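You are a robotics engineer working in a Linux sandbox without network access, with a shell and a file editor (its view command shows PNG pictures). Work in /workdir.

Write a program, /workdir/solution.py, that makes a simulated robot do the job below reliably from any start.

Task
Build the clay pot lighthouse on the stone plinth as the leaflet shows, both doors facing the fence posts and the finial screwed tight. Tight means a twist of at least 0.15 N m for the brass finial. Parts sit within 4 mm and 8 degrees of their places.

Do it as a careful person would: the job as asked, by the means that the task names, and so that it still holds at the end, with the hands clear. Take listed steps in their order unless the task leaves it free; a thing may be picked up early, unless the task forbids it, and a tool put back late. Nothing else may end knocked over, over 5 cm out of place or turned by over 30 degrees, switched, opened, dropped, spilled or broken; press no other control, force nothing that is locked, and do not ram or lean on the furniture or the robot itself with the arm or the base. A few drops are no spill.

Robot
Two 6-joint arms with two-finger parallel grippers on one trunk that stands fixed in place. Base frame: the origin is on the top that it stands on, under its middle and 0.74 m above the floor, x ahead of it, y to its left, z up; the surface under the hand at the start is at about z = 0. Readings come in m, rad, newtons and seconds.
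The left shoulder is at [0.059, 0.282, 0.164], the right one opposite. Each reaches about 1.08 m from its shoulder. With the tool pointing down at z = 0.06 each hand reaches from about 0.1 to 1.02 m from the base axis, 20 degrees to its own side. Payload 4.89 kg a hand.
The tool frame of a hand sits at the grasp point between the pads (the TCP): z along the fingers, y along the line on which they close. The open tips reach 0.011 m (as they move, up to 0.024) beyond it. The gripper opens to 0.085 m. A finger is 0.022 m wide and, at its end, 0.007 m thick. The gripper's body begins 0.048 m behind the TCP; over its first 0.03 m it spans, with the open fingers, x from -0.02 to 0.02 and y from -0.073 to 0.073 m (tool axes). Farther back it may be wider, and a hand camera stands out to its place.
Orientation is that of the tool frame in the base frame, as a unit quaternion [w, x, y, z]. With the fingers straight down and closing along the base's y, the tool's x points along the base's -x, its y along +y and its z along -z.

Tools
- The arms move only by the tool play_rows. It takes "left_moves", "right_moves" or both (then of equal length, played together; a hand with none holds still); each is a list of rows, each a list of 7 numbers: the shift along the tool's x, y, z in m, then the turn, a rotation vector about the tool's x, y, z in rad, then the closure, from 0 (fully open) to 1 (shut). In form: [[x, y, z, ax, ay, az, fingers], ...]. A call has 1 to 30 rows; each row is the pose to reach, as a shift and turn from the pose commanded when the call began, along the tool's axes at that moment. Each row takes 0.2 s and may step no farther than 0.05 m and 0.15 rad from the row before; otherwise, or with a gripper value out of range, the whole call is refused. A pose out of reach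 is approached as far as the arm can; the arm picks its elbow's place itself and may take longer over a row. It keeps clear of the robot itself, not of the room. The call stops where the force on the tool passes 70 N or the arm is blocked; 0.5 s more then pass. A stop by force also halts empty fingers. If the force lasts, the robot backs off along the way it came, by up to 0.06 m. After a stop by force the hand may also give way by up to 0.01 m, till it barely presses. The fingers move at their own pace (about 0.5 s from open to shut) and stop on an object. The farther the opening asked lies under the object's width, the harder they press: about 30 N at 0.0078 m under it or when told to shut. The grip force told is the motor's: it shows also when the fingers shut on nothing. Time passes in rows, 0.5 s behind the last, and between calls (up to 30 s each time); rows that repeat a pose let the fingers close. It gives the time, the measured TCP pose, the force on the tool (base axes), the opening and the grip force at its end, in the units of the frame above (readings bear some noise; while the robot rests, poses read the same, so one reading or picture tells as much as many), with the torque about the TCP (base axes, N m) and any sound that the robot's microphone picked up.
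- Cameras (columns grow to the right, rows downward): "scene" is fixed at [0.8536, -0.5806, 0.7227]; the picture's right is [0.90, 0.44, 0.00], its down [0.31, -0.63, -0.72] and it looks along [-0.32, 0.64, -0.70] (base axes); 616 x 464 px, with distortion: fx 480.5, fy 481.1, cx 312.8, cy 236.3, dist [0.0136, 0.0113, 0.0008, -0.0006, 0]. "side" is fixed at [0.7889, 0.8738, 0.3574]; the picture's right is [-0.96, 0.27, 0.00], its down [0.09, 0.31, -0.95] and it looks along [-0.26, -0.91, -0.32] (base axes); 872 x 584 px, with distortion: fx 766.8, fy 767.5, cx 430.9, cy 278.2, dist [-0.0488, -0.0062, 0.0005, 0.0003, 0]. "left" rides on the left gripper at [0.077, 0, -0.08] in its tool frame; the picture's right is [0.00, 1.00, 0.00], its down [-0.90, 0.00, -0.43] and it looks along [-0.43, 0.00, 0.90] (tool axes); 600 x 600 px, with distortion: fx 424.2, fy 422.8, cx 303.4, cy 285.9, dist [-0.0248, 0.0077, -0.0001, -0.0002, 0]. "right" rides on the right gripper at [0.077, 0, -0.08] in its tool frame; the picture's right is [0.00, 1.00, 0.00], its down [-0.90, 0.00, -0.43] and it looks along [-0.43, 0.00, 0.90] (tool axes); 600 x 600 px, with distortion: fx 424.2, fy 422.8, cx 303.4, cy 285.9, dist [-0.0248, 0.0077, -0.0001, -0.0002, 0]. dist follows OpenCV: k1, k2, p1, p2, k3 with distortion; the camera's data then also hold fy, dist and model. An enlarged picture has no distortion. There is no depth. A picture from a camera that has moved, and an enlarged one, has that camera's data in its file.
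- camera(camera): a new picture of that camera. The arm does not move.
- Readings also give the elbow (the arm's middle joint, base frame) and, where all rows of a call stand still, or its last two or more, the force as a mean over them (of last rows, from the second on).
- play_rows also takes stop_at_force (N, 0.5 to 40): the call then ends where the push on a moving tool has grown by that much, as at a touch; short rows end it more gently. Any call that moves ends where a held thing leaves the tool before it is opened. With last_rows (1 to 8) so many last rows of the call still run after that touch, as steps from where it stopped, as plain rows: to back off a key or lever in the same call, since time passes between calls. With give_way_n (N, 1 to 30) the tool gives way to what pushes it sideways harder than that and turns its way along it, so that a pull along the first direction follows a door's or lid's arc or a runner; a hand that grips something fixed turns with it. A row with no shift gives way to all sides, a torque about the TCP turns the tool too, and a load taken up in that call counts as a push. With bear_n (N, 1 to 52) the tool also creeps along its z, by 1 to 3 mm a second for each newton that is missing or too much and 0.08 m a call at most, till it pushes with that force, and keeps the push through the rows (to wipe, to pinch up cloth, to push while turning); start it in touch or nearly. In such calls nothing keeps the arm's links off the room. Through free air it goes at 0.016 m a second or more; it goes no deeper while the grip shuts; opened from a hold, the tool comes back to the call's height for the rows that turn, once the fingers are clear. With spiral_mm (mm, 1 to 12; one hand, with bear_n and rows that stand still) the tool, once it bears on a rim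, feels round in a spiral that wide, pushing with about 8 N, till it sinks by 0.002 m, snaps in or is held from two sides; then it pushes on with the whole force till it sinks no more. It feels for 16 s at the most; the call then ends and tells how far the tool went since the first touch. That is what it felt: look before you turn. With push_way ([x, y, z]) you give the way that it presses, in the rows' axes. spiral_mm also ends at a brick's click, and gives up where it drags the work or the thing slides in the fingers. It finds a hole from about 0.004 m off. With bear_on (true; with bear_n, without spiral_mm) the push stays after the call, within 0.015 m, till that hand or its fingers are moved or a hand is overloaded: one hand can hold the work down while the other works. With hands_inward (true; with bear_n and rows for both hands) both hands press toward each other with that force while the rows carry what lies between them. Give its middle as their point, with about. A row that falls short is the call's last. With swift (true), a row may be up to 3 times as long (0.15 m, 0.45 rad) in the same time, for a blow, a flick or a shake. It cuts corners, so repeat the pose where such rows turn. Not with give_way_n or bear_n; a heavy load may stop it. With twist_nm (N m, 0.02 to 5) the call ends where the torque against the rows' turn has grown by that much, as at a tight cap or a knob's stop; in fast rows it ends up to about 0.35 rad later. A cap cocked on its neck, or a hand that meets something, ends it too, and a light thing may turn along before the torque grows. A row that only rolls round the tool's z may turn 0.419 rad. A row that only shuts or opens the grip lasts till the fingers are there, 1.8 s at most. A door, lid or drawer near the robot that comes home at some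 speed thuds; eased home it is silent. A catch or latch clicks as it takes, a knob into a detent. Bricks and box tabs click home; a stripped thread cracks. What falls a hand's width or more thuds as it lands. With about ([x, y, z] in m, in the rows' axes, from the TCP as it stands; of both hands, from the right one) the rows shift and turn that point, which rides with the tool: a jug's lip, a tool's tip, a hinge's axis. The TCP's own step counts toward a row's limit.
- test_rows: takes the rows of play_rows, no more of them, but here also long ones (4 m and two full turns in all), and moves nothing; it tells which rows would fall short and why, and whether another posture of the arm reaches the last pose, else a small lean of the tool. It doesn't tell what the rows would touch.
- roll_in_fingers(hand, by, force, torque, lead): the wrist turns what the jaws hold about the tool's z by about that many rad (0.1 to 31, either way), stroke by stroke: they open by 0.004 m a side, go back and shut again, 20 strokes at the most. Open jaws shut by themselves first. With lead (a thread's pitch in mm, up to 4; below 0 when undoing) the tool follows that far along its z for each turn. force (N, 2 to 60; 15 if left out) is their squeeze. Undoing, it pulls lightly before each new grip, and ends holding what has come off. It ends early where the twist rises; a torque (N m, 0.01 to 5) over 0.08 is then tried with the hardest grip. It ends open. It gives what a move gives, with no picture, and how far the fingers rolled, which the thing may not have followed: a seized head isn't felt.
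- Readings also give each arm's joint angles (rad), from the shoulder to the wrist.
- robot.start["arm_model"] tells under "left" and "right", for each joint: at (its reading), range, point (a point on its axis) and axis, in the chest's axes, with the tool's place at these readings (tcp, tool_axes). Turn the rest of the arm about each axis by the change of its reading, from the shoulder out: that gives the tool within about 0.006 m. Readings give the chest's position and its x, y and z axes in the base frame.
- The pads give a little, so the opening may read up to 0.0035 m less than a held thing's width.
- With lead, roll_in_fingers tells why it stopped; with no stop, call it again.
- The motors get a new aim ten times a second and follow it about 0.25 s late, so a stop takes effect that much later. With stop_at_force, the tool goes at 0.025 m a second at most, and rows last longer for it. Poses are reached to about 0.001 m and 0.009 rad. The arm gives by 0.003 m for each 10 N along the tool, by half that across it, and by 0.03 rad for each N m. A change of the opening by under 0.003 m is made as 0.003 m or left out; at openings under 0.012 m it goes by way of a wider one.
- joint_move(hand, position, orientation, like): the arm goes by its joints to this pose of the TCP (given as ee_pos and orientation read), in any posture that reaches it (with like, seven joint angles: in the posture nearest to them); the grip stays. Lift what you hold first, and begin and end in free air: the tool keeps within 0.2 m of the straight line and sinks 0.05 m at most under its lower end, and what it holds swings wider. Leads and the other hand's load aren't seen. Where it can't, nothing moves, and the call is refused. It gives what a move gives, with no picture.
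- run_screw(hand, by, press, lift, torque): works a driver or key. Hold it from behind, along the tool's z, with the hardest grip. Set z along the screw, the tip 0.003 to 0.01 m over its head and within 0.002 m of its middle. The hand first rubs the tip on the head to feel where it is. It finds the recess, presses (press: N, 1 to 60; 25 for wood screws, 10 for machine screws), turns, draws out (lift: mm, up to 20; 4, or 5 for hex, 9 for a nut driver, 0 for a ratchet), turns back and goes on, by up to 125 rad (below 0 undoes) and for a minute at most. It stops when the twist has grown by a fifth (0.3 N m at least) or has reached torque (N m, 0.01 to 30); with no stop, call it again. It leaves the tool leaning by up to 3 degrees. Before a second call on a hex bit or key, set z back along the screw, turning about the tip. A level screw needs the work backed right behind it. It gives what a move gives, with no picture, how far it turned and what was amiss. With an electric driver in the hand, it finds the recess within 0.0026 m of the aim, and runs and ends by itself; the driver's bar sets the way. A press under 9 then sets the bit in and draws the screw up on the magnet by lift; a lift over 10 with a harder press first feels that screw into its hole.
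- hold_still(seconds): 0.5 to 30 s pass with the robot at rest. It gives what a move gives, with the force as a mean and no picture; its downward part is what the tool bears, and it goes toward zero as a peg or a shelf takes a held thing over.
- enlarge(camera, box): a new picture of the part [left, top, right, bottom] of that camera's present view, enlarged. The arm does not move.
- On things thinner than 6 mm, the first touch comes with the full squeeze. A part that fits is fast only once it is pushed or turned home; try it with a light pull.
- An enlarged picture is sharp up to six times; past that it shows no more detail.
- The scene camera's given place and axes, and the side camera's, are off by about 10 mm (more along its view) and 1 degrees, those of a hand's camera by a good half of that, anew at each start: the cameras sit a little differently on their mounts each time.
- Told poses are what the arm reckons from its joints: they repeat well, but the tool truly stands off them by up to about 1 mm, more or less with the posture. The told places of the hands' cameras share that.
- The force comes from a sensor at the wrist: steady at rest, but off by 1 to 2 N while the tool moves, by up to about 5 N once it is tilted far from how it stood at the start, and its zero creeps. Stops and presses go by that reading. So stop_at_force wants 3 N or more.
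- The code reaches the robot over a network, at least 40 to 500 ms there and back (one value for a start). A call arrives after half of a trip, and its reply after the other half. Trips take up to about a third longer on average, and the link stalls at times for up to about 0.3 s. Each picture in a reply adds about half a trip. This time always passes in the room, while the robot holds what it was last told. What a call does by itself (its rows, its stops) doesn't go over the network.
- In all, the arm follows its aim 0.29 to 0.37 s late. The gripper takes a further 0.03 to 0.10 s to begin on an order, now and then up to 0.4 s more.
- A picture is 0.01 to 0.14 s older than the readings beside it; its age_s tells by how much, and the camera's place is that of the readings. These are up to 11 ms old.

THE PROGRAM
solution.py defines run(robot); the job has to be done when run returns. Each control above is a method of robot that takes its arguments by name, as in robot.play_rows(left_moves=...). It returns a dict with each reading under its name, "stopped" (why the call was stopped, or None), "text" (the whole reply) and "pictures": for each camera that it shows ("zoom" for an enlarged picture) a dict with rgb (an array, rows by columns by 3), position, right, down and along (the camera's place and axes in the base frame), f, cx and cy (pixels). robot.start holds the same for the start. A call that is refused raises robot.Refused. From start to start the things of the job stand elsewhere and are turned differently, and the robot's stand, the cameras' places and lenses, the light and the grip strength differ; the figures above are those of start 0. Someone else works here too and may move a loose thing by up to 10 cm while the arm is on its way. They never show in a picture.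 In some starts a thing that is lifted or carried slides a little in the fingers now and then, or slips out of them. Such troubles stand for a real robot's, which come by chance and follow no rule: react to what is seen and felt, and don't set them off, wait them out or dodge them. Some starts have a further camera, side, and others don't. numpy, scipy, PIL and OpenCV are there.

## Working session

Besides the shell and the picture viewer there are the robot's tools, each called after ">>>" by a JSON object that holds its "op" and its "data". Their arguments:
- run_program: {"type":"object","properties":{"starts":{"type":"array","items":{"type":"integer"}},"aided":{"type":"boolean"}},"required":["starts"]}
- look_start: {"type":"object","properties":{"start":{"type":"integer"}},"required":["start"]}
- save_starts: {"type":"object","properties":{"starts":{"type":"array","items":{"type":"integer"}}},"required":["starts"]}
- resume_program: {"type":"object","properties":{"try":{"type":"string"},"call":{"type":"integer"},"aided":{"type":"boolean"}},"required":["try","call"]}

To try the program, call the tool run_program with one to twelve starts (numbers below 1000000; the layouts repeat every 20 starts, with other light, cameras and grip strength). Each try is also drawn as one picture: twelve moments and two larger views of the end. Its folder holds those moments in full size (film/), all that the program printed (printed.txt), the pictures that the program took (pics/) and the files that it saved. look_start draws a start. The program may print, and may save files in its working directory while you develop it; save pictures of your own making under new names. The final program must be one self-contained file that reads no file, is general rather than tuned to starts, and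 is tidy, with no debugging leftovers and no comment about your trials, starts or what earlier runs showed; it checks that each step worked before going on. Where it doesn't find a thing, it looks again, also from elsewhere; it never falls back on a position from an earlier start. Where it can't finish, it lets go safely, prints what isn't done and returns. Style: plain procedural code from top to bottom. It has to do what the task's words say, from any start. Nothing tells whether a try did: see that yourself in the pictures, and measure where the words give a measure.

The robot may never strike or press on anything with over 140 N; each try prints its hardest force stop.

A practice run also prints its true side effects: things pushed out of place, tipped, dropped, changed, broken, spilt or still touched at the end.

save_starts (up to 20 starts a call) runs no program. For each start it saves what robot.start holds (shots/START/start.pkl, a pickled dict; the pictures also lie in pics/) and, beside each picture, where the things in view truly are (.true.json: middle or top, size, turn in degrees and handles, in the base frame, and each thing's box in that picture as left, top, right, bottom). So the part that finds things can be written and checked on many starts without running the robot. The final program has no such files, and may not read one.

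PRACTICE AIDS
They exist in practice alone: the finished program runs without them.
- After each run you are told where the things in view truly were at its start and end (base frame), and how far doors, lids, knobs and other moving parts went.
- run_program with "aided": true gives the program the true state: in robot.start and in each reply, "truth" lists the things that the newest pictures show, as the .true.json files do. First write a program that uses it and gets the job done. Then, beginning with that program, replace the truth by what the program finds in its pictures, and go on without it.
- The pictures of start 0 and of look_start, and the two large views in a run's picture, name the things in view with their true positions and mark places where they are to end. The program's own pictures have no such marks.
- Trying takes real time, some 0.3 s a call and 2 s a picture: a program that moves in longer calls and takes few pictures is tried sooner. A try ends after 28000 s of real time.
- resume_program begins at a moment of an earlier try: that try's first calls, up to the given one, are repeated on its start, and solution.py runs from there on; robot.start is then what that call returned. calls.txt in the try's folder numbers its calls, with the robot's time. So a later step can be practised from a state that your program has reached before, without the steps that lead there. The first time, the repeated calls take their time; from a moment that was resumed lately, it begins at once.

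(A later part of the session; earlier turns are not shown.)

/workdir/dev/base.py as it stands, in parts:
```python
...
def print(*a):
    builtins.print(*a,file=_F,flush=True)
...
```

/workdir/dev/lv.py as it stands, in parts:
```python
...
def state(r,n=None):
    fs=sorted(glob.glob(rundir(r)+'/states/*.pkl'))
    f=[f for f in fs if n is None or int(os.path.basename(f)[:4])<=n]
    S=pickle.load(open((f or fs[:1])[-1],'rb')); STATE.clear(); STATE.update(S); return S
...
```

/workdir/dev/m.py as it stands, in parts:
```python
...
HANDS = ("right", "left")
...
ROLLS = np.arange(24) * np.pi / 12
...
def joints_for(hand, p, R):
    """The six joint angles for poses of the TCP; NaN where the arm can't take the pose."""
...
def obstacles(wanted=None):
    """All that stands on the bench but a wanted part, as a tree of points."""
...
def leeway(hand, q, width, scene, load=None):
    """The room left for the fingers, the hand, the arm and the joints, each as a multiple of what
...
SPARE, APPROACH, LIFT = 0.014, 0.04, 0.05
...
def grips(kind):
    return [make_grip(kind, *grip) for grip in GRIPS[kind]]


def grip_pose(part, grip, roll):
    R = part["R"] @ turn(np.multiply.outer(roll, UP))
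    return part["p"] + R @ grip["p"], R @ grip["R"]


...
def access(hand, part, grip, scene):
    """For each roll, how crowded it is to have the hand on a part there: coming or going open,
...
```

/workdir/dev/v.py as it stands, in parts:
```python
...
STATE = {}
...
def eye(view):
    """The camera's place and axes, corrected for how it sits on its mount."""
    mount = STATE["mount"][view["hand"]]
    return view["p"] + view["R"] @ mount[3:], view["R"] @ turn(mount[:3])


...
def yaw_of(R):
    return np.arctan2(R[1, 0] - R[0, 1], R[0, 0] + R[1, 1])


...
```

>>> {"op": "run_program", "data": {"starts": [67,70,79,68,75,64,78,66,60,63,71,74]}}

```text
start 67: the program ran to its end; ended at 1000 s after 533 calls; force stops 0; side effects: none; picture: runs/025_start67/film.png
truly, at the start (base frame, m): stone plinth middle [0.462, 0.087, 0.112], turned 98.0 degrees; white tower pot middle [0.381, -0.208, 0.042], turned -73.0 degrees; cane spacer middle [0.449, -0.303, 0.018], turned 130.0 degrees; red tower pot middle [0.654, -0.092, 0.033], turned -86.0 degrees; cane spacer middle [0.602, -0.169, 0.027], turned 119.0 degrees; small tower pot middle [0.591, -0.273, 0.031], turned -38.0 degrees; gallery saucer middle [0.635, 0.038, 0.007], turned 35.0 degrees; lantern bead middle [0.48, 0.355, 0.022], turned 90.0 degrees; lantern roof middle [0.614, 0.366, 0.017], turned 82.0 degrees; cottage pot middle [0.387, -0.066, 0.03], turned 93.0 degrees; cottage roof middle [0.697, 0.294, 0.012], turned 121.0 degrees; fence post middle [0.349, 0.358, 0.022], turned -124.0 degrees; fence post middle [0.566, 0.499, 0.022], turned -6.0 degrees; fence post middle [0.589, 0.472, 0.007], turned 178.0 degrees; fence post middle [0.549, 0.574, 0.022], turned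 -31.0 degrees; brass finial middle [0.48, 0.415, 0.021], turned 90.0 degrees
truly, at the end (base frame, m): stone plinth middle [0.462, 0.087, 0.112], turned 98.0 degrees; white tower pot middle [0.432, 0.124, 0.055], turned 97.0 degrees; cane spacer middle [0.432, 0.124, 0.147], turned 138.0 degrees; red tower pot middle [0.431, 0.124, 0.101], turned -48.0 degrees; cane spacer middle [0.431, 0.124, 0.106], turned 126.0 degrees; small tower pot middle [0.431, 0.125, 0.144], turned -30.0 degrees; gallery saucer middle [0.432, 0.124, 0.176], turned 27.0 degrees; lantern bead middle [0.432, 0.124, 0.187], turned 141.0 degrees; lantern roof middle [0.433, 0.124, 0.208], turned 89.0 degrees; cottage pot middle [0.442, 0.029, 0.043], turned 98.0 degrees; cottage roof middle [0.442, 0.029, 0.076], turned -171.0 degrees; fence post middle [0.525, 0.02, 0.032], turned -132.0 degrees; fence post middle [0.519, 0.07, 0.032], turned 122.0 degrees; fence post middle [0.589, 0.472, 0.007], turned 178.0 degrees; fence post middle [0.512, 0.12, 0.032], turned 111.0 degrees; brass finial middle [0.432, 0.124, 0.228], turned 170.0 degrees
Trouble: the bead slipped out of the fingers
The finial took a twist of 0.25 N m.
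Trouble: there is no room to take the post
Trouble: there is no room to take the post
Trouble: there is no room to take the post
Trouble: there is no room to take the post
Trouble: there is no room to take the post
Trouble: there is no room to take the post
Trouble: there is no room to take the post
Trouble: there is no room to take the post
Trouble: there is no room to take the post
Trouble: there is no room to take the post
Trouble: there is no room to take the post
Trouble: there is no room to take the post
Trouble: there is no room to take the post
Trouble: there is no room to take the post
Trouble: there is no room to take the post
Stopped: the post couldn't be brought to its place
Not done: post

start 70: the program ran to its end; ended at 1092 s after 547 calls; force stops 0; side effects: none; picture: runs/025_start70/film.png
truly, at the start (base frame, m): stone plinth middle [0.404, 0.084, 0.112], turned 97.0 degrees; white tower pot middle [0.357, -0.244, 0.042], turned -144.0 degrees; cane spacer middle [0.576, -0.023, 0.018], turned -80.0 degrees; red tower pot middle [0.565, 0.135, 0.028], turned -41.0 degrees; cane spacer middle [0.624, 0.01, 0.018], turned 116.0 degrees; small tower pot middle [0.477, -0.143, 0.035], turned -50.0 degrees; gallery saucer middle [0.502, 0.375, 0.016], turned 168.0 degrees; lantern bead middle [0.441, 0.34, 0.022], turned 85.0 degrees; lantern roof middle [0.277, 0.395, 0.008], turned -88.0 degrees; cottage pot middle [0.566, -0.327, 0.021], turned 122.0 degrees; cottage roof middle [0.57, 0.238, 0.021], turned 46.0 degrees; fence post middle [0.565, 0.473, 0.022], turned 75.0 degrees; fence post middle [0.629, 0.36, 0.022], turned 154.0 degrees; fence post middle [0.566, 0.328, 0.031], turned 105.0 degrees; fence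 post middle [0.481, 0.494, 0.022], turned -22.0 degrees; brass finial middle [0.447, 0.4, 0.021], turned 85.0 degrees
truly, at the end (base frame, m): stone plinth middle [0.403, 0.085, 0.112], turned 97.0 degrees; white tower pot middle [0.374, 0.122, 0.055], turned 98.0 degrees; cane spacer middle [0.373, 0.121, 0.147], turned -71.0 degrees; red tower pot middle [0.372, 0.121, 0.101], turned -20.0 degrees; cane spacer middle [0.373, 0.121, 0.106], turned 137.0 degrees; small tower pot middle [0.373, 0.121, 0.144], turned -45.0 degrees; gallery saucer middle [0.374, 0.121, 0.176], turned 157.0 degrees; lantern bead middle [0.374, 0.122, 0.187], turned 105.0 degrees; lantern roof middle [0.374, 0.121, 0.208], turned -84.0 degrees; cottage pot middle [0.381, 0.026, 0.043], turned 97.0 degrees; cottage roof middle [0.382, 0.026, 0.076], turned 52.0 degrees; fence post middle [0.447, 0.165, 0.032], turned 126.0 degrees; fence post middle [0.459, 0.066, 0.032], turned 145.0 degrees; fence post middle [0.466, 0.017, 0.032], turned 157.0 degrees; fence post middle [0.453, 0.116, 0.032], turned 55.0 degrees; brass finial middle [0.373, 0.121, 0.228], turned -177.0 degrees
Trouble: the finial isn't where it was
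The finial took a twist of 0.21 N m.
Trouble: the cottage roof slipped out of the fingers
The lighthouse is built.

start 79: the program ran to its end; ended at 2614 s after 1248 calls; force stops 0; side effects: none; picture: runs/025_start79/film.png
truly, at the start (base frame, m): stone plinth middle [0.457, 0.058, 0.112], turned 82.0 degrees; white tower pot middle [0.445, -0.121, 0.042], turned -38.0 degrees; cane spacer middle [0.535, -0.31, 0.018], turned 17.0 degrees; red tower pot middle [0.613, 0.016, 0.028], turned -49.0 degrees; cane spacer middle [0.67, -0.259, 0.018], turned 80.0 degrees; small tower pot middle [0.678, -0.176, 0.026], turned 99.0 degrees; gallery saucer middle [0.399, 0.334, 0.016], turned 11.0 degrees; lantern bead middle [0.499, 0.291, 0.022], turned 90.0 degrees; lantern roof middle [0.598, 0.309, 0.017], turned 38.0 degrees; cottage pot middle [0.385, -0.234, 0.03], turned -61.0 degrees; cottage roof middle [0.633, 0.174, 0.018], turned 22.0 degrees; fence post middle [0.268, 0.35, 0.022], turned 25.0 degrees; fence post middle [0.677, 0.237, 0.007], turned -90.0 degrees; fence post middle [0.567, 0.44, 0.022], turned -129.0 degrees; fence post middle [0.682, 0.32, 0.022], turned 133.0 degrees; brass finial middle [0.499, 0.351, 0.021], turned 90.0 degrees
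truly, at the end (base frame, m): stone plinth middle [0.457, 0.059, 0.112], turned 83.0 degrees; white tower pot middle [0.437, 0.101, 0.055], turned 83.0 degrees; cane spacer middle [0.437, 0.101, 0.106], turned 10.0 degrees; red tower pot middle [0.438, 0.101, 0.101], turned -27.0 degrees; cane spacer middle [0.438, 0.101, 0.147], turned 108.0 degrees; small tower pot middle [0.437, 0.102, 0.144], turned 121.0 degrees; gallery saucer middle [0.437, 0.1, 0.176], turned 18.0 degrees; lantern bead middle [0.438, 0.101, 0.187], turned 96.0 degrees; lantern roof middle [0.437, 0.102, 0.208], turned 45.0 degrees; cottage pot middle [0.422, 0.008, 0.043], turned 81.0 degrees; cottage roof middle [0.422, 0.008, 0.076], turned -47.0 degrees; fence post middle [0.507, 0.027, 0.032], turned 33.0 degrees; fence post middle [0.677, 0.237, 0.007], turned -90.0 degrees; fence post middle [0.514, 0.076, 0.032], turned -163.0 degrees; fence post middle [0.501, -0.022, 0.032], turned 171.0 degrees; brass finial middle [0.437, 0.102, 0.228], turned -168.0 degrees
Trouble: no spacer was found
Trouble: no spacer was found
Trouble: no spacer was found
The finial took a twist of 0.25 N m.
Trouble: the post slipped out of the fingers
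Trouble: the post isn't on its seat
Trouble: the post isn't where it was
Trouble: the post isn't where it was
Trouble: the post isn't where it was
Trouble: the post isn't where it was
Trouble: there is no room to take the post
Trouble: the post isn't where it was
Trouble: the post isn't where it was
Trouble: the post isn't where it was
Trouble: the post isn't where it was
Trouble: the post isn't where it was
Trouble: the post isn't where it was
Trouble: the post isn't where it was
Trouble: there is no room to take the post
Trouble: there is no room to take the post
Stopped: the post couldn't be brought to its place
Not done: post, post

start 68: the program ran to its end; ended at 1111 s after 557 calls; force stops 0; side effects: none; picture: runs/025_start68/film.png
truly, at the start (base frame, m): stone plinth middle [0.473, 0.061, 0.112], turned 75.0 degrees; white tower pot middle [0.338, -0.305, 0.038], turned 35.0 degrees; cane spacer middle [0.665, -0.011, 0.018], turned -103.0 degrees; red tower pot middle [0.655, 0.125, 0.028], turned -177.0 degrees; cane spacer middle [0.676, -0.053, 0.018], turned 137.0 degrees; small tower pot middle [0.534, -0.13, 0.035], turned -69.0 degrees; gallery saucer middle [0.406, 0.279, 0.016], turned 39.0 degrees; lantern bead middle [0.48, 0.305, 0.022], turned 90.0 degrees; lantern roof middle [0.466, 0.428, 0.008], turned -96.0 degrees; cottage pot middle [0.654, -0.215, 0.025], turned -42.0 degrees; cottage roof middle [0.558, 0.293, 0.021], turned -153.0 degrees; fence post middle [0.302, 0.413, 0.022], turned -125.0 degrees; fence post middle [0.591, 0.373, 0.031], turned 157.0 degrees; fence post middle [0.39, 0.425, 0.007], turned 174.0 degrees; fence post middle [0.294, 0.348, 0.022], turned -170.0 degrees; brass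 finial middle [0.48, 0.365, 0.021], turned 90.0 degrees
truly, at the end (base frame, m): stone plinth middle [0.472, 0.062, 0.112], turned 75.0 degrees; white tower pot middle [0.457, 0.107, 0.055], turned 76.0 degrees; cane spacer middle [0.457, 0.108, 0.147], turned -102.0 degrees; red tower pot middle [0.457, 0.108, 0.101], turned -164.0 degrees; cane spacer middle [0.458, 0.107, 0.106], turned 166.0 degrees; small tower pot middle [0.457, 0.107, 0.144], turned -69.0 degrees; gallery saucer middle [0.458, 0.107, 0.176], turned 41.0 degrees; lantern bead middle [0.458, 0.107, 0.187], turned 74.0 degrees; lantern roof middle [0.458, 0.107, 0.208], turned -96.0 degrees; cottage pot middle [0.431, 0.016, 0.043], turned 73.0 degrees; cottage roof middle [0.431, 0.016, 0.076], turned -153.0 degrees; fence post middle [0.53, 0.073, 0.032], turned -49.0 degrees; fence post middle [0.505, -0.025, 0.032], turned 157.0 degrees; fence post middle [0.544, 0.121, 0.032], turned 64.0 degrees; fence post middle [0.518, 0.024, 0.032], turned -153.0 degrees; brass finial middle [0.458, 0.107, 0.228], turned -176.0 degrees
Trouble: the white pot isn't where it was
Trouble: the white pot slipped out of the fingers
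The finial took a twist of 0.25 N m.
The lighthouse is built.

start 75: the program ran to its end; ended at 831 s after 447 calls; force stops 0; side effects: none; picture: runs/025_start75/film.png
truly, at the start (base frame, m): stone plinth middle [0.454, 0.097, 0.112], turned 89.0 degrees; white tower pot middle [0.4, -0.31, 0.033], turned 149.0 degrees; cane spacer middle [0.63, -0.015, 0.018], turned 80.0 degrees; red tower pot middle [0.432, -0.057, 0.037], turned -6.0 degrees; cane spacer middle [0.494, -0.191, 0.027], turned -180.0 degrees; small tower pot middle [0.622, -0.259, 0.031], turned 8.0 degrees; gallery saucer middle [0.699, 0.204, 0.007], turned 18.0 degrees; lantern bead middle [0.481, 0.359, 0.022], turned 93.0 degrees; lantern roof middle [0.56, 0.525, 0.008], turned -97.0 degrees; cottage pot middle [0.639, 0.073, 0.021], turned 12.0 degrees; cottage roof middle [0.477, 0.56, 0.012], turned -14.0 degrees; fence post middle [0.632, 0.277, 0.031], turned 93.0 degrees; fence post middle [0.517, 0.29, 0.031], turned 33.0 degrees; fence post middle [0.458, 0.307, 0.031], turned 154.0 degrees; fence post middle [0.676, 0.39, 0.022], turned 133.0 degrees; brass finial middle [0.478, 0.419, 0.021], turned 93.0 degrees
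truly, at the end (base frame, m): stone plinth middle [0.454, 0.097, 0.112], turned 90.0 degrees; white tower pot middle [0.429, 0.137, 0.055], turned 88.0 degrees; cane spacer middle [0.429, 0.137, 0.106], turned 94.0 degrees; red tower pot middle [0.429, 0.137, 0.101], turned -7.0 degrees; cane spacer middle [0.429, 0.138, 0.147], turned 179.0 degrees; small tower pot middle [0.428, 0.136, 0.144], turned 15.0 degrees; gallery saucer middle [0.43, 0.137, 0.176], turned 17.0 degrees; lantern bead middle [0.429, 0.136, 0.187], turned 92.0 degrees; lantern roof middle [0.429, 0.136, 0.208], turned -98.0 degrees; cottage pot middle [0.426, 0.042, 0.043], turned 90.0 degrees; cottage roof middle [0.426, 0.043, 0.076], turned -29.0 degrees; fence post middle [0.508, 0.122, 0.032], turned 18.0 degrees; fence post middle [0.508, 0.021, 0.032], turned 33.0 degrees; fence post middle [0.508, 0.072, 0.032], turned 154.0 degrees; fence post middle [0.509, 0.172, 0.032], turned -32.0 degrees; brass finial middle [0.429, 0.137, 0.228], turned -178.0 degrees
The finial took a twist of 0.25 N m.
The lighthouse is built.

start 64: the program ran to its end; ended at 935 s after 468 calls; force stops 0; side effects: none; picture: runs/025_start64/film.png
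truly, at the start (base frame, m): stone plinth middle [0.47, -0.017, 0.112], turned 91.0 degrees; white tower pot middle [0.446, -0.426, 0.033], turned 178.0 degrees; cane spacer middle [0.382, -0.156, 0.027], turned 52.0 degrees; red tower pot middle [0.564, -0.327, 0.037], turned 44.0 degrees; cane spacer middle [0.396, -0.301, 0.027], turned -22.0 degrees; small tower pot middle [0.648, -0.135, 0.03], turned -33.0 degrees; gallery saucer middle [0.64, 0.426, 0.007], turned 56.0 degrees; lantern bead middle [0.48, 0.255, 0.022], turned 90.0 degrees; lantern roof middle [0.453, 0.178, 0.017], turned -61.0 degrees; cottage pot middle [0.663, -0.338, 0.021], turned 99.0 degrees; cottage roof middle [0.429, 0.454, 0.012], turned -69.0 degrees; fence post middle [0.37, 0.204, 0.031], turned 53.0 degrees; fence post middle [0.511, 0.39, 0.022], turned 174.0 degrees; fence post middle [0.661, 0.149, 0.007], turned 90.0 degrees; fence post middle [0.668, 0.258, 0.022], turned 139.0 degrees; brass finial middle [0.48, 0.315, 0.021], turned 90.0 degrees
truly, at the end (base frame, m): stone plinth middle [0.469, -0.016, 0.112], turned 91.0 degrees; white tower pot middle [0.443, 0.024, 0.055], turned 91.0 degrees; cane spacer middle [0.444, 0.023, 0.147], turned 53.0 degrees; red tower pot middle [0.442, 0.023, 0.101], turned 91.0 degrees; cane spacer middle [0.444, 0.023, 0.106], turned 9.0 degrees; small tower pot middle [0.443, 0.024, 0.144], turned -5.0 degrees; gallery saucer middle [0.444, 0.023, 0.176], turned 57.0 degrees; lantern bead middle [0.444, 0.023, 0.187], turned 91.0 degrees; lantern roof middle [0.443, 0.023, 0.208], turned -66.0 degrees; cottage pot middle [0.442, -0.072, 0.043], turned 91.0 degrees; cottage roof middle [0.442, -0.071, 0.076], turned -82.0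 degrees; fence post middle [0.523, 0.01, 0.032], turned 55.0 degrees; fence post middle [0.524, -0.04, 0.032], turned 176.0 degrees; fence post middle [0.522, 0.059, 0.032], turned 57.0 degrees; fence post middle [0.525, -0.09, 0.032], turned 145.0 degrees; brass finial middle [0.443, 0.023, 0.228], turned -172.0 degrees
The finial took a twist of 0.25 N m.
The lighthouse is built.

start 78: the program ran to its end; ended at 835 s after 453 calls; force stops 0; side effects: none; picture: runs/025_start78/film.png
truly, at the start (base frame, m): stone plinth middle [0.463, 0.104, 0.112], turned 93.0 degrees; white tower pot middle [0.367, -0.178, 0.042], turned 116.0 degrees; cane spacer middle [0.619, 0.081, 0.018], turned 115.0 degrees; red tower pot middle [0.548, -0.324, 0.028], turned -48.0 degrees; cane spacer middle [0.456, -0.101, 0.027], turned 9.0 degrees; small tower pot middle [0.531, -0.102, 0.035], turned 103.0 degrees; gallery saucer middle [0.67, 0.262, 0.012], turned -126.0 degrees; lantern bead middle [0.497, 0.353, 0.022], turned 90.0 degrees; lantern roof middle [0.234, 0.381, 0.008], turned 119.0 degrees; cottage pot middle [0.569, -0.196, 0.03], turned -130.0 degrees; cottage roof middle [0.533, 0.565, 0.012], turned 150.0 degrees; fence post middle [0.536, 0.285, 0.031], turned 114.0 degrees; fence post middle [0.559, 0.325, 0.031], turned 54.0 degrees; fence post middle [0.417, 0.414, 0.031], turned -111.0 degrees; fence post middle [0.604, -0.012, 0.022], turned -55.0 degrees; brass finial middle [0.498, 0.413, 0.021], turned 90.0 degrees
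truly, at the end (base frame, m): stone plinth middle [0.463, 0.105, 0.112], turned 93.0 degrees; white tower pot middle [0.437, 0.143, 0.055], turned 93.0 degrees; cane spacer middle [0.436, 0.144, 0.106], turned 134.0 degrees; red tower pot middle [0.437, 0.144, 0.101], turned -46.0 degrees; cane spacer middle [0.436, 0.144, 0.147], turned 13.0 degrees; small tower pot middle [0.436, 0.144, 0.144], turned 105.0 degrees; gallery saucer middle [0.437, 0.144, 0.176], turned -125.0 degrees; lantern bead middle [0.436, 0.144, 0.187], turned 92.0 degrees; lantern roof middle [0.437, 0.144, 0.208], turned 121.0 degrees; cottage pot middle [0.438, 0.049, 0.043], turned 92.0 degrees; cottage roof middle [0.438, 0.049, 0.076], turned 138.0 degrees; fence post middle [0.513, 0.182, 0.032], turned 117.0 degrees; fence post middle [0.515, 0.133, 0.032], turned 42.0 degrees; fence post middle [0.518, 0.083, 0.032], turned -107.0 degrees; fence post middle [0.52, 0.032, 0.032], turned -52.0 degrees; brass finial middle [0.436, 0.144, 0.228], turned -171.0 degrees
The finial took a twist of 0.25 N m.
The lighthouse is built.

start 66: the program ran to its end; ended at 921 s after 481 calls; force stops 0; side effects: none; picture: runs/025_start66/film.png
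truly, at the start (base frame, m): stone plinth middle [0.449, -0.017, 0.112], turned 83.0 degrees; white tower pot middle [0.365, -0.364, 0.038], turned -91.0 degrees; cane spacer middle [0.294, -0.307, 0.018], turned 63.0 degrees; red tower pot middle [0.553, -0.185, 0.037], turned -106.0 degrees; cane spacer middle [0.594, -0.378, 0.018], turned 161.0 degrees; small tower pot middle [0.614, -0.024, 0.026], turned -77.0 degrees; gallery saucer middle [0.503, 0.151, 0.016], turned 178.0 degrees; lantern bead middle [0.48, 0.255, 0.022], turned 90.0 degrees; lantern roof middle [0.502, 0.407, 0.008], turned 72.0 degrees; cottage pot middle [0.678, -0.288, 0.021], turned -15.0 degrees; cottage roof middle [0.639, 0.103, 0.012], turned -74.0 degrees; fence post middle [0.57, 0.373, 0.007], turned 178.0 degrees; fence post middle [0.376, 0.333, 0.031], turned -133.0 degrees; fence post middle [0.367, 0.292, 0.031], turned -9.0 degrees; fence post middle [0.666, 0.169, 0.022], turned 46.0 degrees; brass finial middle [0.48, 0.315, 0.021], turned 90.0 degrees
truly, at the end (base frame, m): stone plinth middle [0.448, -0.016, 0.112], turned 83.0 degrees; white tower pot middle [0.428, 0.026, 0.055], turned 83.0 degrees; cane spacer middle [0.428, 0.027, 0.147], turned 55.0 degrees; red tower pot middle [0.429, 0.026, 0.101], turned -113.0 degrees; cane spacer middle [0.429, 0.027, 0.106], turned -176.0 degrees; small tower pot middle [0.428, 0.027, 0.144], turned -55.0 degrees; gallery saucer middle [0.429, 0.026, 0.176], turned 171.0 degrees; lantern bead middle [0.429, 0.027, 0.187], turned 97.0 degrees; lantern roof middle [0.429, 0.026, 0.208], turned 63.0 degrees; cottage pot middle [0.414, -0.067, 0.043], turned 83.0 degrees; cottage roof middle [0.414, -0.067, 0.076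], turned -82.0 degrees; fence post middle [0.511, 0.052, 0.032], turned -94.0 degrees; fence post middle [0.505, 0.002, 0.032], turned -155.0 degrees; fence post middle [0.498, -0.048, 0.032], turned -16.0 degrees; fence post middle [0.492, -0.097, 0.032], turned 69.0 degrees; brass finial middle [0.428, 0.027, 0.228], turned 178.0 degrees
The finial took a twist of 0.25 N m.
The lighthouse is built.

start 60: the program ran to its end; ended at 1057 s after 524 calls; force stops 0; side effects: none; picture: runs/025_start60/film.png
truly, at the start (base frame, m): stone plinth middle [0.466, 0.029, 0.112], turned 91.0 degrees; white tower pot middle [0.292, -0.249, 0.033], turned -128.0 degrees; cane spacer middle [0.568, -0.346, 0.018], turned -46.0 degrees; red tower pot middle [0.502, -0.145, 0.037], turned 91.0 degrees; cane spacer middle [0.367, -0.107, 0.027], turned -79.0 degrees; small tower pot middle [0.612, -0.226, 0.035], turned 69.0 degrees; gallery saucer middle [0.632, 0.082, 0.007], turned -144.0 degrees; lantern bead middle [0.472, 0.303, 0.022], turned 91.0 degrees; lantern roof middle [0.533, 0.423, 0.008], turned 57.0 degrees; cottage pot middle [0.495, -0.28, 0.03], turned 72.0 degrees; cottage roof middle [0.61, 0.421, 0.017], turned 177.0 degrees; fence post middle [0.381, 0.372, 0.031], turned 17.0 degrees; fence post middle [0.615, 0.167, 0.022], turned 57.0 degrees; fence post middle [0.673, 0.286, 0.022], turned -18.0 degrees; fence post middle [0.658, 0.188, 0.022], turned -132.0 degrees; brass finial middle [0.471, 0.363, 0.021], turned 91.0 degrees
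truly, at the end (base frame, m): stone plinth middle [0.465, 0.03, 0.112], turned 91.0 degrees; white tower pot middle [0.439, 0.07, 0.055], turned 93.0 degrees; cane spacer middle [0.439, 0.069, 0.106], turned -45.0 degrees; red tower pot middle [0.439, 0.069, 0.101], turned 61.0 degrees; cane spacer middle [0.44, 0.07, 0.147], turned -80.0 degrees; small tower pot middle [0.438, 0.069, 0.144], turned 69.0 degrees; gallery saucer middle [0.439, 0.069, 0.176], turned -145.0 degrees; lantern bead middle [0.439, 0.069, 0.187], turned 113.0 degrees; lantern roof middle [0.439, 0.068, 0.208], turned 27.0 degrees; cottage pot middle [0.438, -0.026, 0.043], turned 91.0 degrees; cottage roof middle [0.438, -0.025, 0.076], turned -171.0 degrees; fence post middle [0.517, 0.106, 0.032], turned 108.0 degrees; fence post middle [0.521, -0.044, 0.032], turned 28.0 degrees; fence post middle [0.518, 0.056, 0.032], turned -137.0 degrees; fence post middle [0.519, 0.006, 0.032], turned -130.0 degrees; brass finial middle [0.439, 0.07, 0.228], turned -175.0 degrees
Trouble: the bead slipped out of the fingers
The finial took a twist of 0.25 N m.
Trouble: the cottage roof isn't where it was
The lighthouse is built.

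start 63: the program ran to its end; ended at 875 s after 465 calls; force stops 0; side effects: none; picture: runs/025_start63/film.png
truly, at the start (base frame, m): stone plinth middle [0.442, 0.01, 0.112], turned 95.0 degrees; white tower pot middle [0.407, -0.366, 0.04], turned 55.0 degrees; cane spacer middle [0.64, -0.023, 0.018], turned 80.0 degrees; red tower pot middle [0.585, -0.232, 0.037], turned -125.0 degrees; cane spacer middle [0.632, -0.082, 0.018], turned 39.0 degrees; small tower pot middle [0.663, -0.367, 0.03], turned 14.0 degrees; gallery saucer middle [0.318, 0.313, 0.007], turned -57.0 degrees; lantern bead middle [0.499, 0.249, 0.022], turned 91.0 degrees; lantern roof middle [0.589, 0.467, 0.008], turned 129.0 degrees; cottage pot middle [0.572, -0.349, 0.03], turned -76.0 degrees; cottage roof middle [0.643, 0.036, 0.012], turned 70.0 degrees; fence post middle [0.613, 0.117, 0.022], turned 158.0 degrees; fence post middle [0.532, 0.286, 0.031], turned -83.0 degrees; fence post middle [0.632, 0.201, 0.031], turned -15.0 degrees; fence post middle [0.596, 0.382, 0.022], turned -76.0 degrees; brass finial middle [0.498, 0.309, 0.021], turned 91.0 degrees
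truly, at the end (base frame, m): stone plinth middle [0.441, 0.011, 0.112], turned 95.0 degrees; white tower pot middle [0.413, 0.049, 0.055], turned 95.0 degrees; cane spacer middle [0.412, 0.05, 0.147], turned 84.0 degrees; red tower pot middle [0.413, 0.049, 0.101], turned -136.0 degrees; cane spacer middle [0.413, 0.048, 0.106], turned 58.0 degrees; small tower pot middle [0.412, 0.05, 0.144], turned 42.0 degrees; gallery saucer middle [0.413, 0.049, 0.176], turned -52.0 degrees; lantern bead middle [0.412, 0.05, 0.187], turned 95.0 degrees; lantern roof middle [0.412, 0.049, 0.208], turned 133.0 degrees; cottage pot middle [0.418, -0.046, 0.043], turned 93.0 degrees; cottage roof middle [0.417, -0.046, 0.076], turned 75.0 degrees; fence post middle [0.501, -0.059, 0.032], turned 163.0 degrees; fence post middle [0.493, 0.041, 0.032], turned -93.0 degrees; fence post middle [0.497, -0.009, 0.032], turned -10.0 degrees; fence post middle [0.488, 0.091, 0.032], turned -71.0 degrees; brass finial middle [0.413, 0.049, 0.228], turned 115.0 degrees
The finial took a twist of 0.25 N m.
The lighthouse is built.

start 71: the program ran to its end; ended at 1117 s after 517 calls; force stops 0; side effects: none; picture: runs/025_start71/film.png
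truly, at the start (base frame, m): stone plinth middle [0.46, 0.0, 0.112], turned 90.0 degrees; white tower pot middle [0.611, -0.159, 0.042], turned -161.0 degrees; cane spacer middle [0.566, -0.399, 0.018], turned -45.0 degrees; red tower pot middle [0.391, -0.429, 0.028], turned 162.0 degrees; cane spacer middle [0.59, -0.24, 0.027], turned 162.0 degrees; small tower pot middle [0.306, -0.312, 0.026], turned 117.0 degrees; gallery saucer middle [0.416, 0.155, 0.016], turned 155.0 degrees; lantern bead middle [0.48, 0.255, 0.022], turned 90.0 degrees; lantern roof middle [0.567, 0.186, 0.017], turned 115.0 degrees; cottage pot middle [0.644, -0.401, 0.021], turned -51.0 degrees; cottage roof middle [0.548, 0.283, 0.021], turned -58.0 degrees; fence post middle [0.417, 0.445, 0.022], turned 68.0 degrees; fence post middle [0.529, 0.369, 0.022], turned -28.0 degrees; fence post middle [0.62, 0.278, 0.031], turned 67.0 degrees; fence post middle [0.593, 0.422, 0.022], turned 169.0 degrees; brass finial middle [0.48, 0.315, 0.021], turned 90.0 degrees
truly, at the end (base frame, m): stone plinth middle [0.459, 0.0, 0.112], turned 90.0 degrees; white tower pot middle [0.435, 0.04, 0.055], turned 90.0 degrees; cane spacer middle [0.434, 0.04, 0.147], turned -46.0 degrees; red tower pot middle [0.434, 0.04, 0.101], turned 161.0 degrees; cane spacer middle [0.434, 0.041, 0.106], turned 164.0 degrees; small tower pot middle [0.433, 0.04, 0.144], turned 119.0 degrees; gallery saucer middle [0.434, 0.04, 0.176], turned 154.0 degrees; lantern bead middle [0.433, 0.04, 0.187], turned 89.0 degrees; lantern roof middle [0.433, 0.041, 0.208], turned 114.0 degrees; cottage pot middle [0.432, -0.055, 0.043], turned 90.0 degrees; cottage roof middle [0.432, -0.054, 0.076], turned -57.0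 degrees; fence post middle [0.514, 0.026, 0.032], turned 128.0 degrees; fence post middle [0.513, 0.075, 0.032], turned -26.0 degrees; fence post middle [0.514, -0.074, 0.032], turned 67.0 degrees; fence post middle [0.514, -0.025, 0.032], turned 169.0 degrees; brass finial middle [0.434, 0.04, 0.228], turned -176.0 degrees
Trouble: the arm fell short
Trouble: the arm fell short
The finial took a twist of 0.25 N m.
Trouble: the post slipped out of the fingers
The lighthouse is built.

start 74: the program ran to its end; ended at 1201 s after 529 calls; force stops 0; side effects: none; picture: runs/025_start74/film.png
truly, at the start (base frame, m): stone plinth middle [0.468, -0.012, 0.112], turned 76.0 degrees; white tower pot middle [0.416, -0.411, 0.033], turned -177.0 degrees; cane spacer middle [0.404, -0.326, 0.027], turned -81.0 degrees; red tower pot middle [0.485, -0.199, 0.037], turned 3.0 degrees; cane spacer middle [0.325, -0.282, 0.018], turned -18.0 degrees; small tower pot middle [0.653, -0.321, 0.031], turned -39.0 degrees; gallery saucer middle [0.619, 0.03, 0.007], turned 105.0 degrees; lantern bead middle [0.474, 0.26, 0.022], turned 93.0 degrees; lantern roof middle [0.553, 0.176, 0.017], turned 40.0 degrees; cottage pot middle [0.254, -0.269, 0.021], turned -77.0 degrees; cottage roof middle [0.318, 0.285, 0.012], turned -51.0 degrees; fence post middle [0.645, -0.067, 0.022], turned -60.0 degrees; fence post middle [0.673, 0.182, 0.022], turned -131.0 degrees; fence post middle [0.367, 0.19, 0.031], turned 118.0 degrees; fence post middle [0.457, 0.44, 0.022], turned 76.0 degrees; brass finial middle [0.471, 0.32, 0.021], turned 93.0 degrees
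truly, at the end (base frame, m): stone plinth middle [0.468, -0.011, 0.112], turned 76.0 degrees; white tower pot middle [0.454, 0.035, 0.055], turned 76.0 degrees; cane spacer middle [0.454, 0.033, 0.106], turned -79.0 degrees; red tower pot middle [0.453, 0.034, 0.101], turned -26.0 degrees; cane spacer middle [0.454, 0.034, 0.147], turned -18.0 degrees; small tower pot middle [0.454, 0.035, 0.144], turned -7.0 degrees; gallery saucer middle [0.454, 0.035, 0.176], turned 105.0 degrees; lantern bead middle [0.453, 0.034, 0.187], turned 94.0 degrees; lantern roof middle [0.454, 0.034, 0.208], turned 43.0 degrees; cottage pot middle [0.427, -0.057, 0.043], turned 76.0 degrees; cottage roof middle [0.427, -0.057, 0.076], turned -80.0 degrees; fence post middle [0.501, -0.096, 0.032], turned -59.0 degrees; fence post middle [0.514, -0.048, 0.032], turned -130.0 degrees; fence post middle [0.526, 0.001, 0.032], turned 118.0 degrees; fence post middle [0.539, 0.049, 0.032], turned 77.0 degrees; brass finial middle [0.453, 0.034, 0.228], turned 171.0 degrees
Trouble: the lantern roof isn't where it was
Trouble: the finial doesn't get tight
The finial took a twist of 0.25 N m.
The lighthouse is built.
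```

```bash
cd /workdir; grep -v -E "watch|seat|confirm|held|track|thread" runs/025_start67/trace.txt | tail -42 | cut -c1-190 | head -32; echo; grep -v -E "watch|track" runs/025_start79/trace.txt | awk '$1<330' | grep -E "found|TROUBLE|plan|examine" | cut -c1-190
```

```text
 326  528.7 plan finial cost 7.9 left tilt -25 roll 120 yaw -15 [480.4 414.9   9. ] [628. 168.   0.]
 334  540.3 gripped 24.0 24.0
 348  556.9 plan finial cost 2.2 left tilt 0 roll 330 yaw -30 [628.6 167.3  -0. ] [432.4 123.9 215.9]
 357  570.5 gripped 24.0 24.0
 368  643.6 screw None 17.802 1.7 0.25
 369  698.7 STOP the twist at the wrist rose to the torque asked for
 369  698.7 screw the twist at the wrist rose to the torque asked for 11.624 -1.4 0.25
 374  702.5 placed finial [-0.2 -0.3 -0.4] lean 0.3 score 0.73
 375  702.5 plan cottage pot cost 1.8 left tilt 40 roll 330 yaw 0 [387.3 -65.8   9.2] [441.7  30.   22. ]
 382  712.9 door 1.0 True
 383  714.6 gripped 44.4 46.7
 399  733.9 placed cottage pot [0.2 0.1 0.3] lean 0.7 score 0.95
 399  733.9 door error 0.0
 400  733.9 plan cottage roof cost 7.4 left tilt 35 roll 240 yaw 60 [697.9 294.1   0.2] [441.5  30.2  64. ]
 408  747.1 gripped 48.0 47.6
 423  766.1 placed cottage roof [ 0.2 -0.2  0.9] lean 0.1 score 1.00
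 424  766.1 plan post cost 2.0 left tilt 20 roll 0 yaw 345 [349.3 358.1  -0. ] [525.5  21.   10. ]
 432  780.9 gripped 13.6 14.0
 447  800.6 placed post [0.2 0.  0.1] lean 0.1 score 0.81
 452  815.0 examine post [589.2 472.4   7.9] lean 106 score 0.99; [589.1 472.    6.4] lean 90 score 0.99;
 452  815.0 ends 0.15
 452  815.0 plan post cost 10.4 left tilt 40 roll 270 yaw -240 [566.9 499.4   0. ] [519.1  70.7  10. ]
 460  836.9 gripped 14.0 14.0
 476  859.3 placed post [-0.6 -0.6  0. ] lean 0.1 score 0.70
 477  859.3 plan post cost 37.0 left tilt 40 roll 270 yaw -225 [548.9 574.4   0. ] [512.5 120.6  10. ]
 486  883.9 gripped 13.6 14.0
 502  907.4 placed post [ 0.1  0.4 -0.1] lean 0.4 score 0.63
 503  907.4 TROUBLE there is no room to take the post
 505  907.4 TROUBLE there is no room to take the post
 507  907.4 TROUBLE there is no room to take the post
 509  907.4 TROUBLE there is no room to take the post
 511  907.4 TROUBLE there is no room to take the post

  43   90.7 found white pot [ 444.3 -120.9   42.2] lean 0.0 score 0.90 True True
  43   90.7 found red pot [613.2  15.8  27.7] lean 0.0 score 0.84 True False
  43   90.7 found small pot [ 677.8 -176.9   25.6] lean 0.0 score 0.97 True False
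  43   90.7 found saucer [398.4 334.   15.9] lean 0.0 score 0.98 True False
  43   90.7 found cottage pot [ 384.1 -235.1   30.1] lean 0.0 score 0.92 True True
  43   90.7 found cottage roof [632.4 173.4  17.2] lean 16.3 score 0.99 False False
  43   90.7 found lantern roof [597.4 309.3  17. ] lean 0.0 score 0.98 True False
  43   90.7 found bead [498.3 291.6  22. ] lean 0.0 score 0.94 True False
  43   90.7 found finial [498.6 351.6  21. ] lean 0.0 score 0.98 True False
  43   90.7 found spacer [ 534.7 -310.9   18.1] lean 0.0 score 0.91 True False
  43   90.7 found post [565.7 440.2  22.1] lean 0.0 score 0.95 True False
  43   90.7 found post [267.2 350.7  22. ] lean 0.0 score 0.87 True False
  43   90.7 found post [680.9 320.2  22.1] lean 0.0 score 0.97 True False
  43   90.7 found post [675.7 237.2   7.6] lean 74.9 score 0.82 False False
  94  199.2 plan white pot cost 6.6 right tilt 0 roll 15 yaw 330 [ 444.3 -120.9    9.2] [ 640. -396.    0.]
 118  252.6 plan white pot cost 2.4 right tilt 68 roll 345 yaw 0 [ 640.2 -395.8   -0. ] [437.3 100.3  22. ]
 147  300.8 plan spacer cost 2.7 right tilt 60 roll 345 yaw 0 [ 534.7 -310.9    0.1] [438.2 100.4  88. ]
 175  345.1 plan red pot cost 2.4 right tilt 68 roll 315 yaw 30 [613.3  15.8   0.2] [438.3 100.4  73.6]
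 203  387.8 TROUBLE no spacer was found
 267  497.4 TROUBLE no spacer was found
```

```bash
cd /workdir && grep -v -E "watch|track" runs/025_start79/trace.txt | awk '/plan post/{f=1} f' | awk '/slipped/{g=1} g' | head -70 | cut -c1-190
```

```text
 672 1292.5 TROUBLE the post slipped out of the fingers
 685 1319.4 found post [574.6 200.4  30.9] lean 0.0 score 0.87 True False
 686 1319.4 plan post cost 2.8 left tilt 40 roll 0 yaw 15 [267.2 350.7   0. ] [506.8  26.4  10. ]
 688 1326.6 confirm post [0.3 0.1 0. ] lean 0.0 score 0.90
 690 1328.5 confirm post [-0.  -0.   0.1] lean 0.1 score 0.91
 692 1331.3 confirm post [0.2 0.  0.3] lean 0.1 score 0.94
 694 1333.9 gripped 13.9 14.0
 699 1342.3 held tight [ 0.2  0.1 -0. ] [-0.   0.1 -0. ] 0.75 y 0.20
 699 1342.3 held loose [ 0.7  0.2 -0.2] [-0.1  0.6 -0.1] 0.75 y 0.27
 703 1348.7 thread [0. 0. 0.] [-0.2 -0.4 -5.7] [ 0.4  0.3 -0.2]
 704 1348.7 seat [-0.2 -0.4  6.3] [ 0.4  0.3 -0.2]
 705 1351.9 seated [ 0.1 -0.4  0.4] [0.  0.6 1. ]
 710 1356.5 placed post [-0.2 -0.4  0.1] lean 5.6 score 0.66
 716 1369.1 examine post [675.4 237.1   5.6] lean 87 score 0.77; [676.2 237.1   5.5] lean 90 score 1.00;
 716 1369.1 confirm post [0. 0. 0.] lean 89.8 score 1.00
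 716 1369.1 ends 0.21
 721 1387.8 examine post [574.8 200.   30.1] lean 0 score 0.79; [574.7 200.   30.1] lean 0 score 0.76;
 721 1387.8 confirm post [ 0.  0. -0.] lean 0.1 score 0.79
 721 1387.8 ends 1.00
 721 1387.8 plan post cost 2.5 left tilt -20 roll 240 yaw -15 [574.8 200.1   8.7] [513.2  76.1  10. ]
 724 1400.6 confirm post [ 0.4  0.1 -0. ] lean 0.0 score 0.85
 726 1402.6 confirm post [-0.1 -0.1  0.2] lean 0.0 score 0.88
 728 1405.4 confirm post [0.2 0.2 0.1] lean 0.1 score 0.85
 730 1408.0 gripped 13.9 14.0
 734 1412.0 held tight [ 0.1  0.1 -0.1] [ 0.2 -0.1 -0.1] 0.80 y 0.06
 734 1412.0 held loose [ 0.5  0.1 -0.6] [ 0.3 -0.6 -0.1] 0.80 y 0.08
 738 1418.5 thread [0. 0. 0.] [ 0.2 -0.2 -6.1] [ 0.   0.  -0.2]
 739 1418.5 WATCH [-1.3 -1.5  0. ] -0.07 0.64
 739 1418.5 seat [ 0.2 -0.2  5.9] [ 0.   0.  -0.2]
 740 1422.3 seated [ 0.4 -0.3 -0. ] [0.  0.3 0.7]
 745 1426.9 placed post [-0.  -0.4  0.3] lean 9.6 score 0.70
 749 1437.6 placed post [-0.2 -0.1  0.1] lean 9.6 score 0.61
 751 1441.6 placed post [-0.  -0.4  0.2] lean 9.6 score 0.69
 751 1441.6 TROUBLE the post isn't on its seat
 754 1445.0 placed post [-0.4 -0.4  0.1] lean 9.6 score 0.59
 756 1448.0 placed post [-0.  -0.2  0.2] lean 9.6 score 0.69
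 789 1507.1 found post [513.4 -27.4  23.2] lean 90.9 score 0.54 False False
 795 1544.2 examine post [513.6 -26.4  20.6] lean 90 score 0.41; [513.7 -26.4  20.5] lean 90 score 0.41;
 795 1544.2 confirm post [-0.   0.2 -0.3] lean 90.0 score 0.41
 795 1544.2 TROUBLE the post isn't where it was
 827 1597.0 found post [513.5 -27.6  23.2] lean 91.1 score 0.53 False False
 833 1632.6 examine post [513.6 -27.5  20.8] lean 90 score 0.39; [513.5 -28.   20.8] lean 90 score 0.40;
 833 1632.6 confirm post [-0.  -0.1 -0.1] lean 89.8 score 0.39
 833 1632.6 TROUBLE the post isn't where it was
 868 1693.0 found post [398.3 126.2  44. ] lean 0.0 score 0.40 True False
 874 1728.3 examine post [397.2 125.6  43. ] lean 1 score 0.18; [394.9 124.7  35.5] lean 8 score 0.43;
 874 1728.3 confirm post [ 0.5 -1.8 -0. ] lean 8.8 score 0.39
 874 1728.3 TROUBLE the post isn't where it was
 884 1751.4 found post [533.9 126.8  21. ] lean 78.8 score 0.52 False False
 889 1770.3 examine post [533.9 127.   19.9] lean 80 score 0.45; [533.9 127.2  20. ] lean 92 score 0.45;
 889 1770.3 confirm post [-0.3  0.1  0.3] lean 81.4 score 0.43
 889 1770.3 TROUBLE the post isn't where it was
 948 1877.7 TROUBLE there is no room to take the post
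 949 1877.7 WATCH [-1.  -1.1  0. ] 0.06 0.71
 980 1954.9 found post [393.   91.2  38.6] lean 4.8 score 0.57 False False
 986 1989.0 examine post [393.4  91.5  39. ] lean 4 score 0.14; [394.2 106.7  22.1] lean 86 score 0.46;
 986 1989.0 confirm post [0.2 1.  0.2] lean 85.0 score 0.44
 986 1989.0 TROUBLE the post isn't where it was
 987 1989.0 WATCH [-3.4  7.   0. ] -3.68 0.31
 995 2010.1 found post [401.4 155.8  44. ] lean 0.0 score 0.24 True False
1002 2039.2 examine post [400.6 155.8  43.9] lean 1 score 0.35; [401.1 156.2  50.2] lean 7 score 0.50;
1002 2039.2 confirm post [ 0.  -0.   0.1] lean 7.3 score 0.50
1002 2039.2 TROUBLE the post isn't where it was
1036 2100.2 found post [397.9 125.7  44. ] lean 0.0 score 0.41 True False
1042 2134.3 examine post [396.8 125.7  43.5] lean 1 score 0.29; [394.6 122.9  39.5] lean 7 score 0.48;
1042 2134.3 confirm post [ 0.7 -1.3 -0.1] lean 4.6 score 0.43
1042 2134.3 TROUBLE the post isn't where it was
1076 2196.3 found post [398.1 125.8  44. ] lean 0.0 score 0.46 True False
1082 2232.0 examine post [396.9 125.7  43.5] lean 1 score 0.29; [398.8 142.2  25.7] lean 94 score 0.50;
1082 2232.0 confirm post [ 0.1  0.3 -0.3] lean 93.8 score 0.48
```

```bash
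cd /workdir && cat > /tmp/a.py <<'E'
from dev.lv import *
np.set_printoptions(precision=5,suppress=True)
for r in sorted(glob.glob('runs/025_*')):
    state(r[5:]); print(r,[float('%.2g'%abs(STATE['plinth'][h]['R']@STATE['plinth'][h]['R'].T-np.eye(3)).max()) for h in HANDS])
np.set_printoptions(precision=1,suppress=True)
state('025_start67',503)
part=STATE['loose'][0]; print(part['p']*1000,part['R'][:,2]*100, STATE['leaflet']['p']*1000, np.degrees(yaw_of(STATE['leaflet']['R'])))
scene=obstacles(part)
for hand in HANDS:
      for g in grips('post'):
        p,R=grip_pose(part,g,ROLLS)
        ok=(abs(R[:,2,1])<0.35)&(R[:,2,2]<-0.25)
        q=joints_for(hand,p,R)
        room=leeway(hand,q,g['width']+SPARE,scene)
        fine=ok&(room[:,1:4]>0).all(1)
        for k in np.nonzero(fine)[0]:
            gaps=STATE['leaflet gaps'][hand](q[k,None,:2])*1000
            print('  ',hand,g['tilt'],'gap %.1f roll %.0f'%(gaps[0],np.degrees(ROLLS[k])),q[k].round(2).tolist(),room[k].round(1),'access %.1f'%access(hand,part,g,scene)[k])
print([(b['p']*1000,np.degrees(yaw_of(b['R']))) for b in STATE['boards']])
state('019_start47',503)
print([(b['p']*1000,np.degrees(yaw_of(b['R']))) for b in STATE['boards']])
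E
python3 /tmp/a.py
```

```text
runs/025_start60 [8.8e-06, 8.8e-06]
runs/025_start63 [0.00049, 0.00049]
runs/025_start64 [0.00025, 0.00025]
runs/025_start66 [3.1e-05, 3.1e-05]
runs/025_start67 [4.2e-06, 4.2e-06]
runs/025_start68 [0.00011, 0.00011]
runs/025_start70 [4.2e-05, 4.2e-05]
runs/025_start71 [2.6e-05, 2.6e-05]
runs/025_start74 [0.0003, 0.0003]
runs/025_start75 [7.3e-05, 7.3e-05]
runs/025_start78 [0.00043, 0.00043]
runs/025_start79 [0.028, 0.028]
[588.6 450.9  12.3] [  2.5  97.1 -23.9] [334.5  87.9   0. ] 3.305547032484763
   left 60 gap -81.2 roll 0 [-0.66, 0.53, 1.84, 1.82, 1.01, -2.42] [-5.5  1.   3.6  1.8 -1. ] access inf
   left 70 gap -36.5 roll 0 [-0.61, 0.47, 1.9, 1.99, 1.11, -2.3] [-6.2  5.4  3.6  2.5 -1. ] access inf
   left 70 gap -144.5 roll 15 [-0.55, 0.58, 1.69, 1.71, 1.23, -2.23] [-21.3   5.4   3.6   3.3  -1. ] access inf
   left 70 gap -37.0 roll 345 [-0.68, 0.41, 2.11, 2.3, 0.96, -2.36] [-21.3   5.4   3.6   1.6  -1. ] access inf
   left -50 gap -86.2 roll 165 [-0.76, 0.54, 1.95, 1.84, 0.79, 0.44] [-19.3   4.7   3.6   0.6  -1. ] access inf
   left -50 gap -176.5 roll 180 [-0.7, 0.6, 1.78, 1.64, 0.92, 0.59] [-4.2  5.3  3.6  1.4 -1. ] access inf
   left -50 gap -313.9 roll 195 [-0.64, 0.7, 1.59, 1.43, 1.04, 0.72] [-19.3   4.7   3.6   2.1  -1. ] access inf
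   left 90 gap -28.3 roll 0 [-0.46, 0.38, 2.01, 2.27, 1.36, -2.07] [ 1.5  5.4  3.6  4.3 -1. ] access inf
   left 90 gap -25.6 roll 15 [-0.4, 0.49, 1.78, 1.93, 1.47, -2.05] [-13.5   5.4   3.5   5.1   0.1] access inf
   left 90 gap -32.0 roll 345 [-0.53, 0.33, 2.21, 2.65, 1.23, -2.07] [-13.5   5.4   3.6   3.5  -1. ] access inf
   left -90 gap -32.0 roll 165 [-0.53, 0.33, 2.21, 2.65, 1.23, 1.07] [-13.5   5.4   3.6   3.5  -1. ] access inf
   left -90 gap -28.3 roll 180 [-0.46, 0.38, 2.01, 2.27, 1.36, 1.07] [ 1.5  5.4  3.6  4.3 -1. ] access inf
   left -90 gap -25.6 roll 195 [-0.4, 0.49, 1.78, 1.93, 1.47, 1.09] [-13.5   5.4   3.5   5.1   0.1] access inf
[(array([502., 351.,   6.]), np.float64(0.0)), (array([ 502., -150.,    6.]), np.float64(0.0))]
[(array([502., 351.,   6.]), np.float64(0.0)), (array([ 499., -150.,    6.]), np.float64(1.0))]
```

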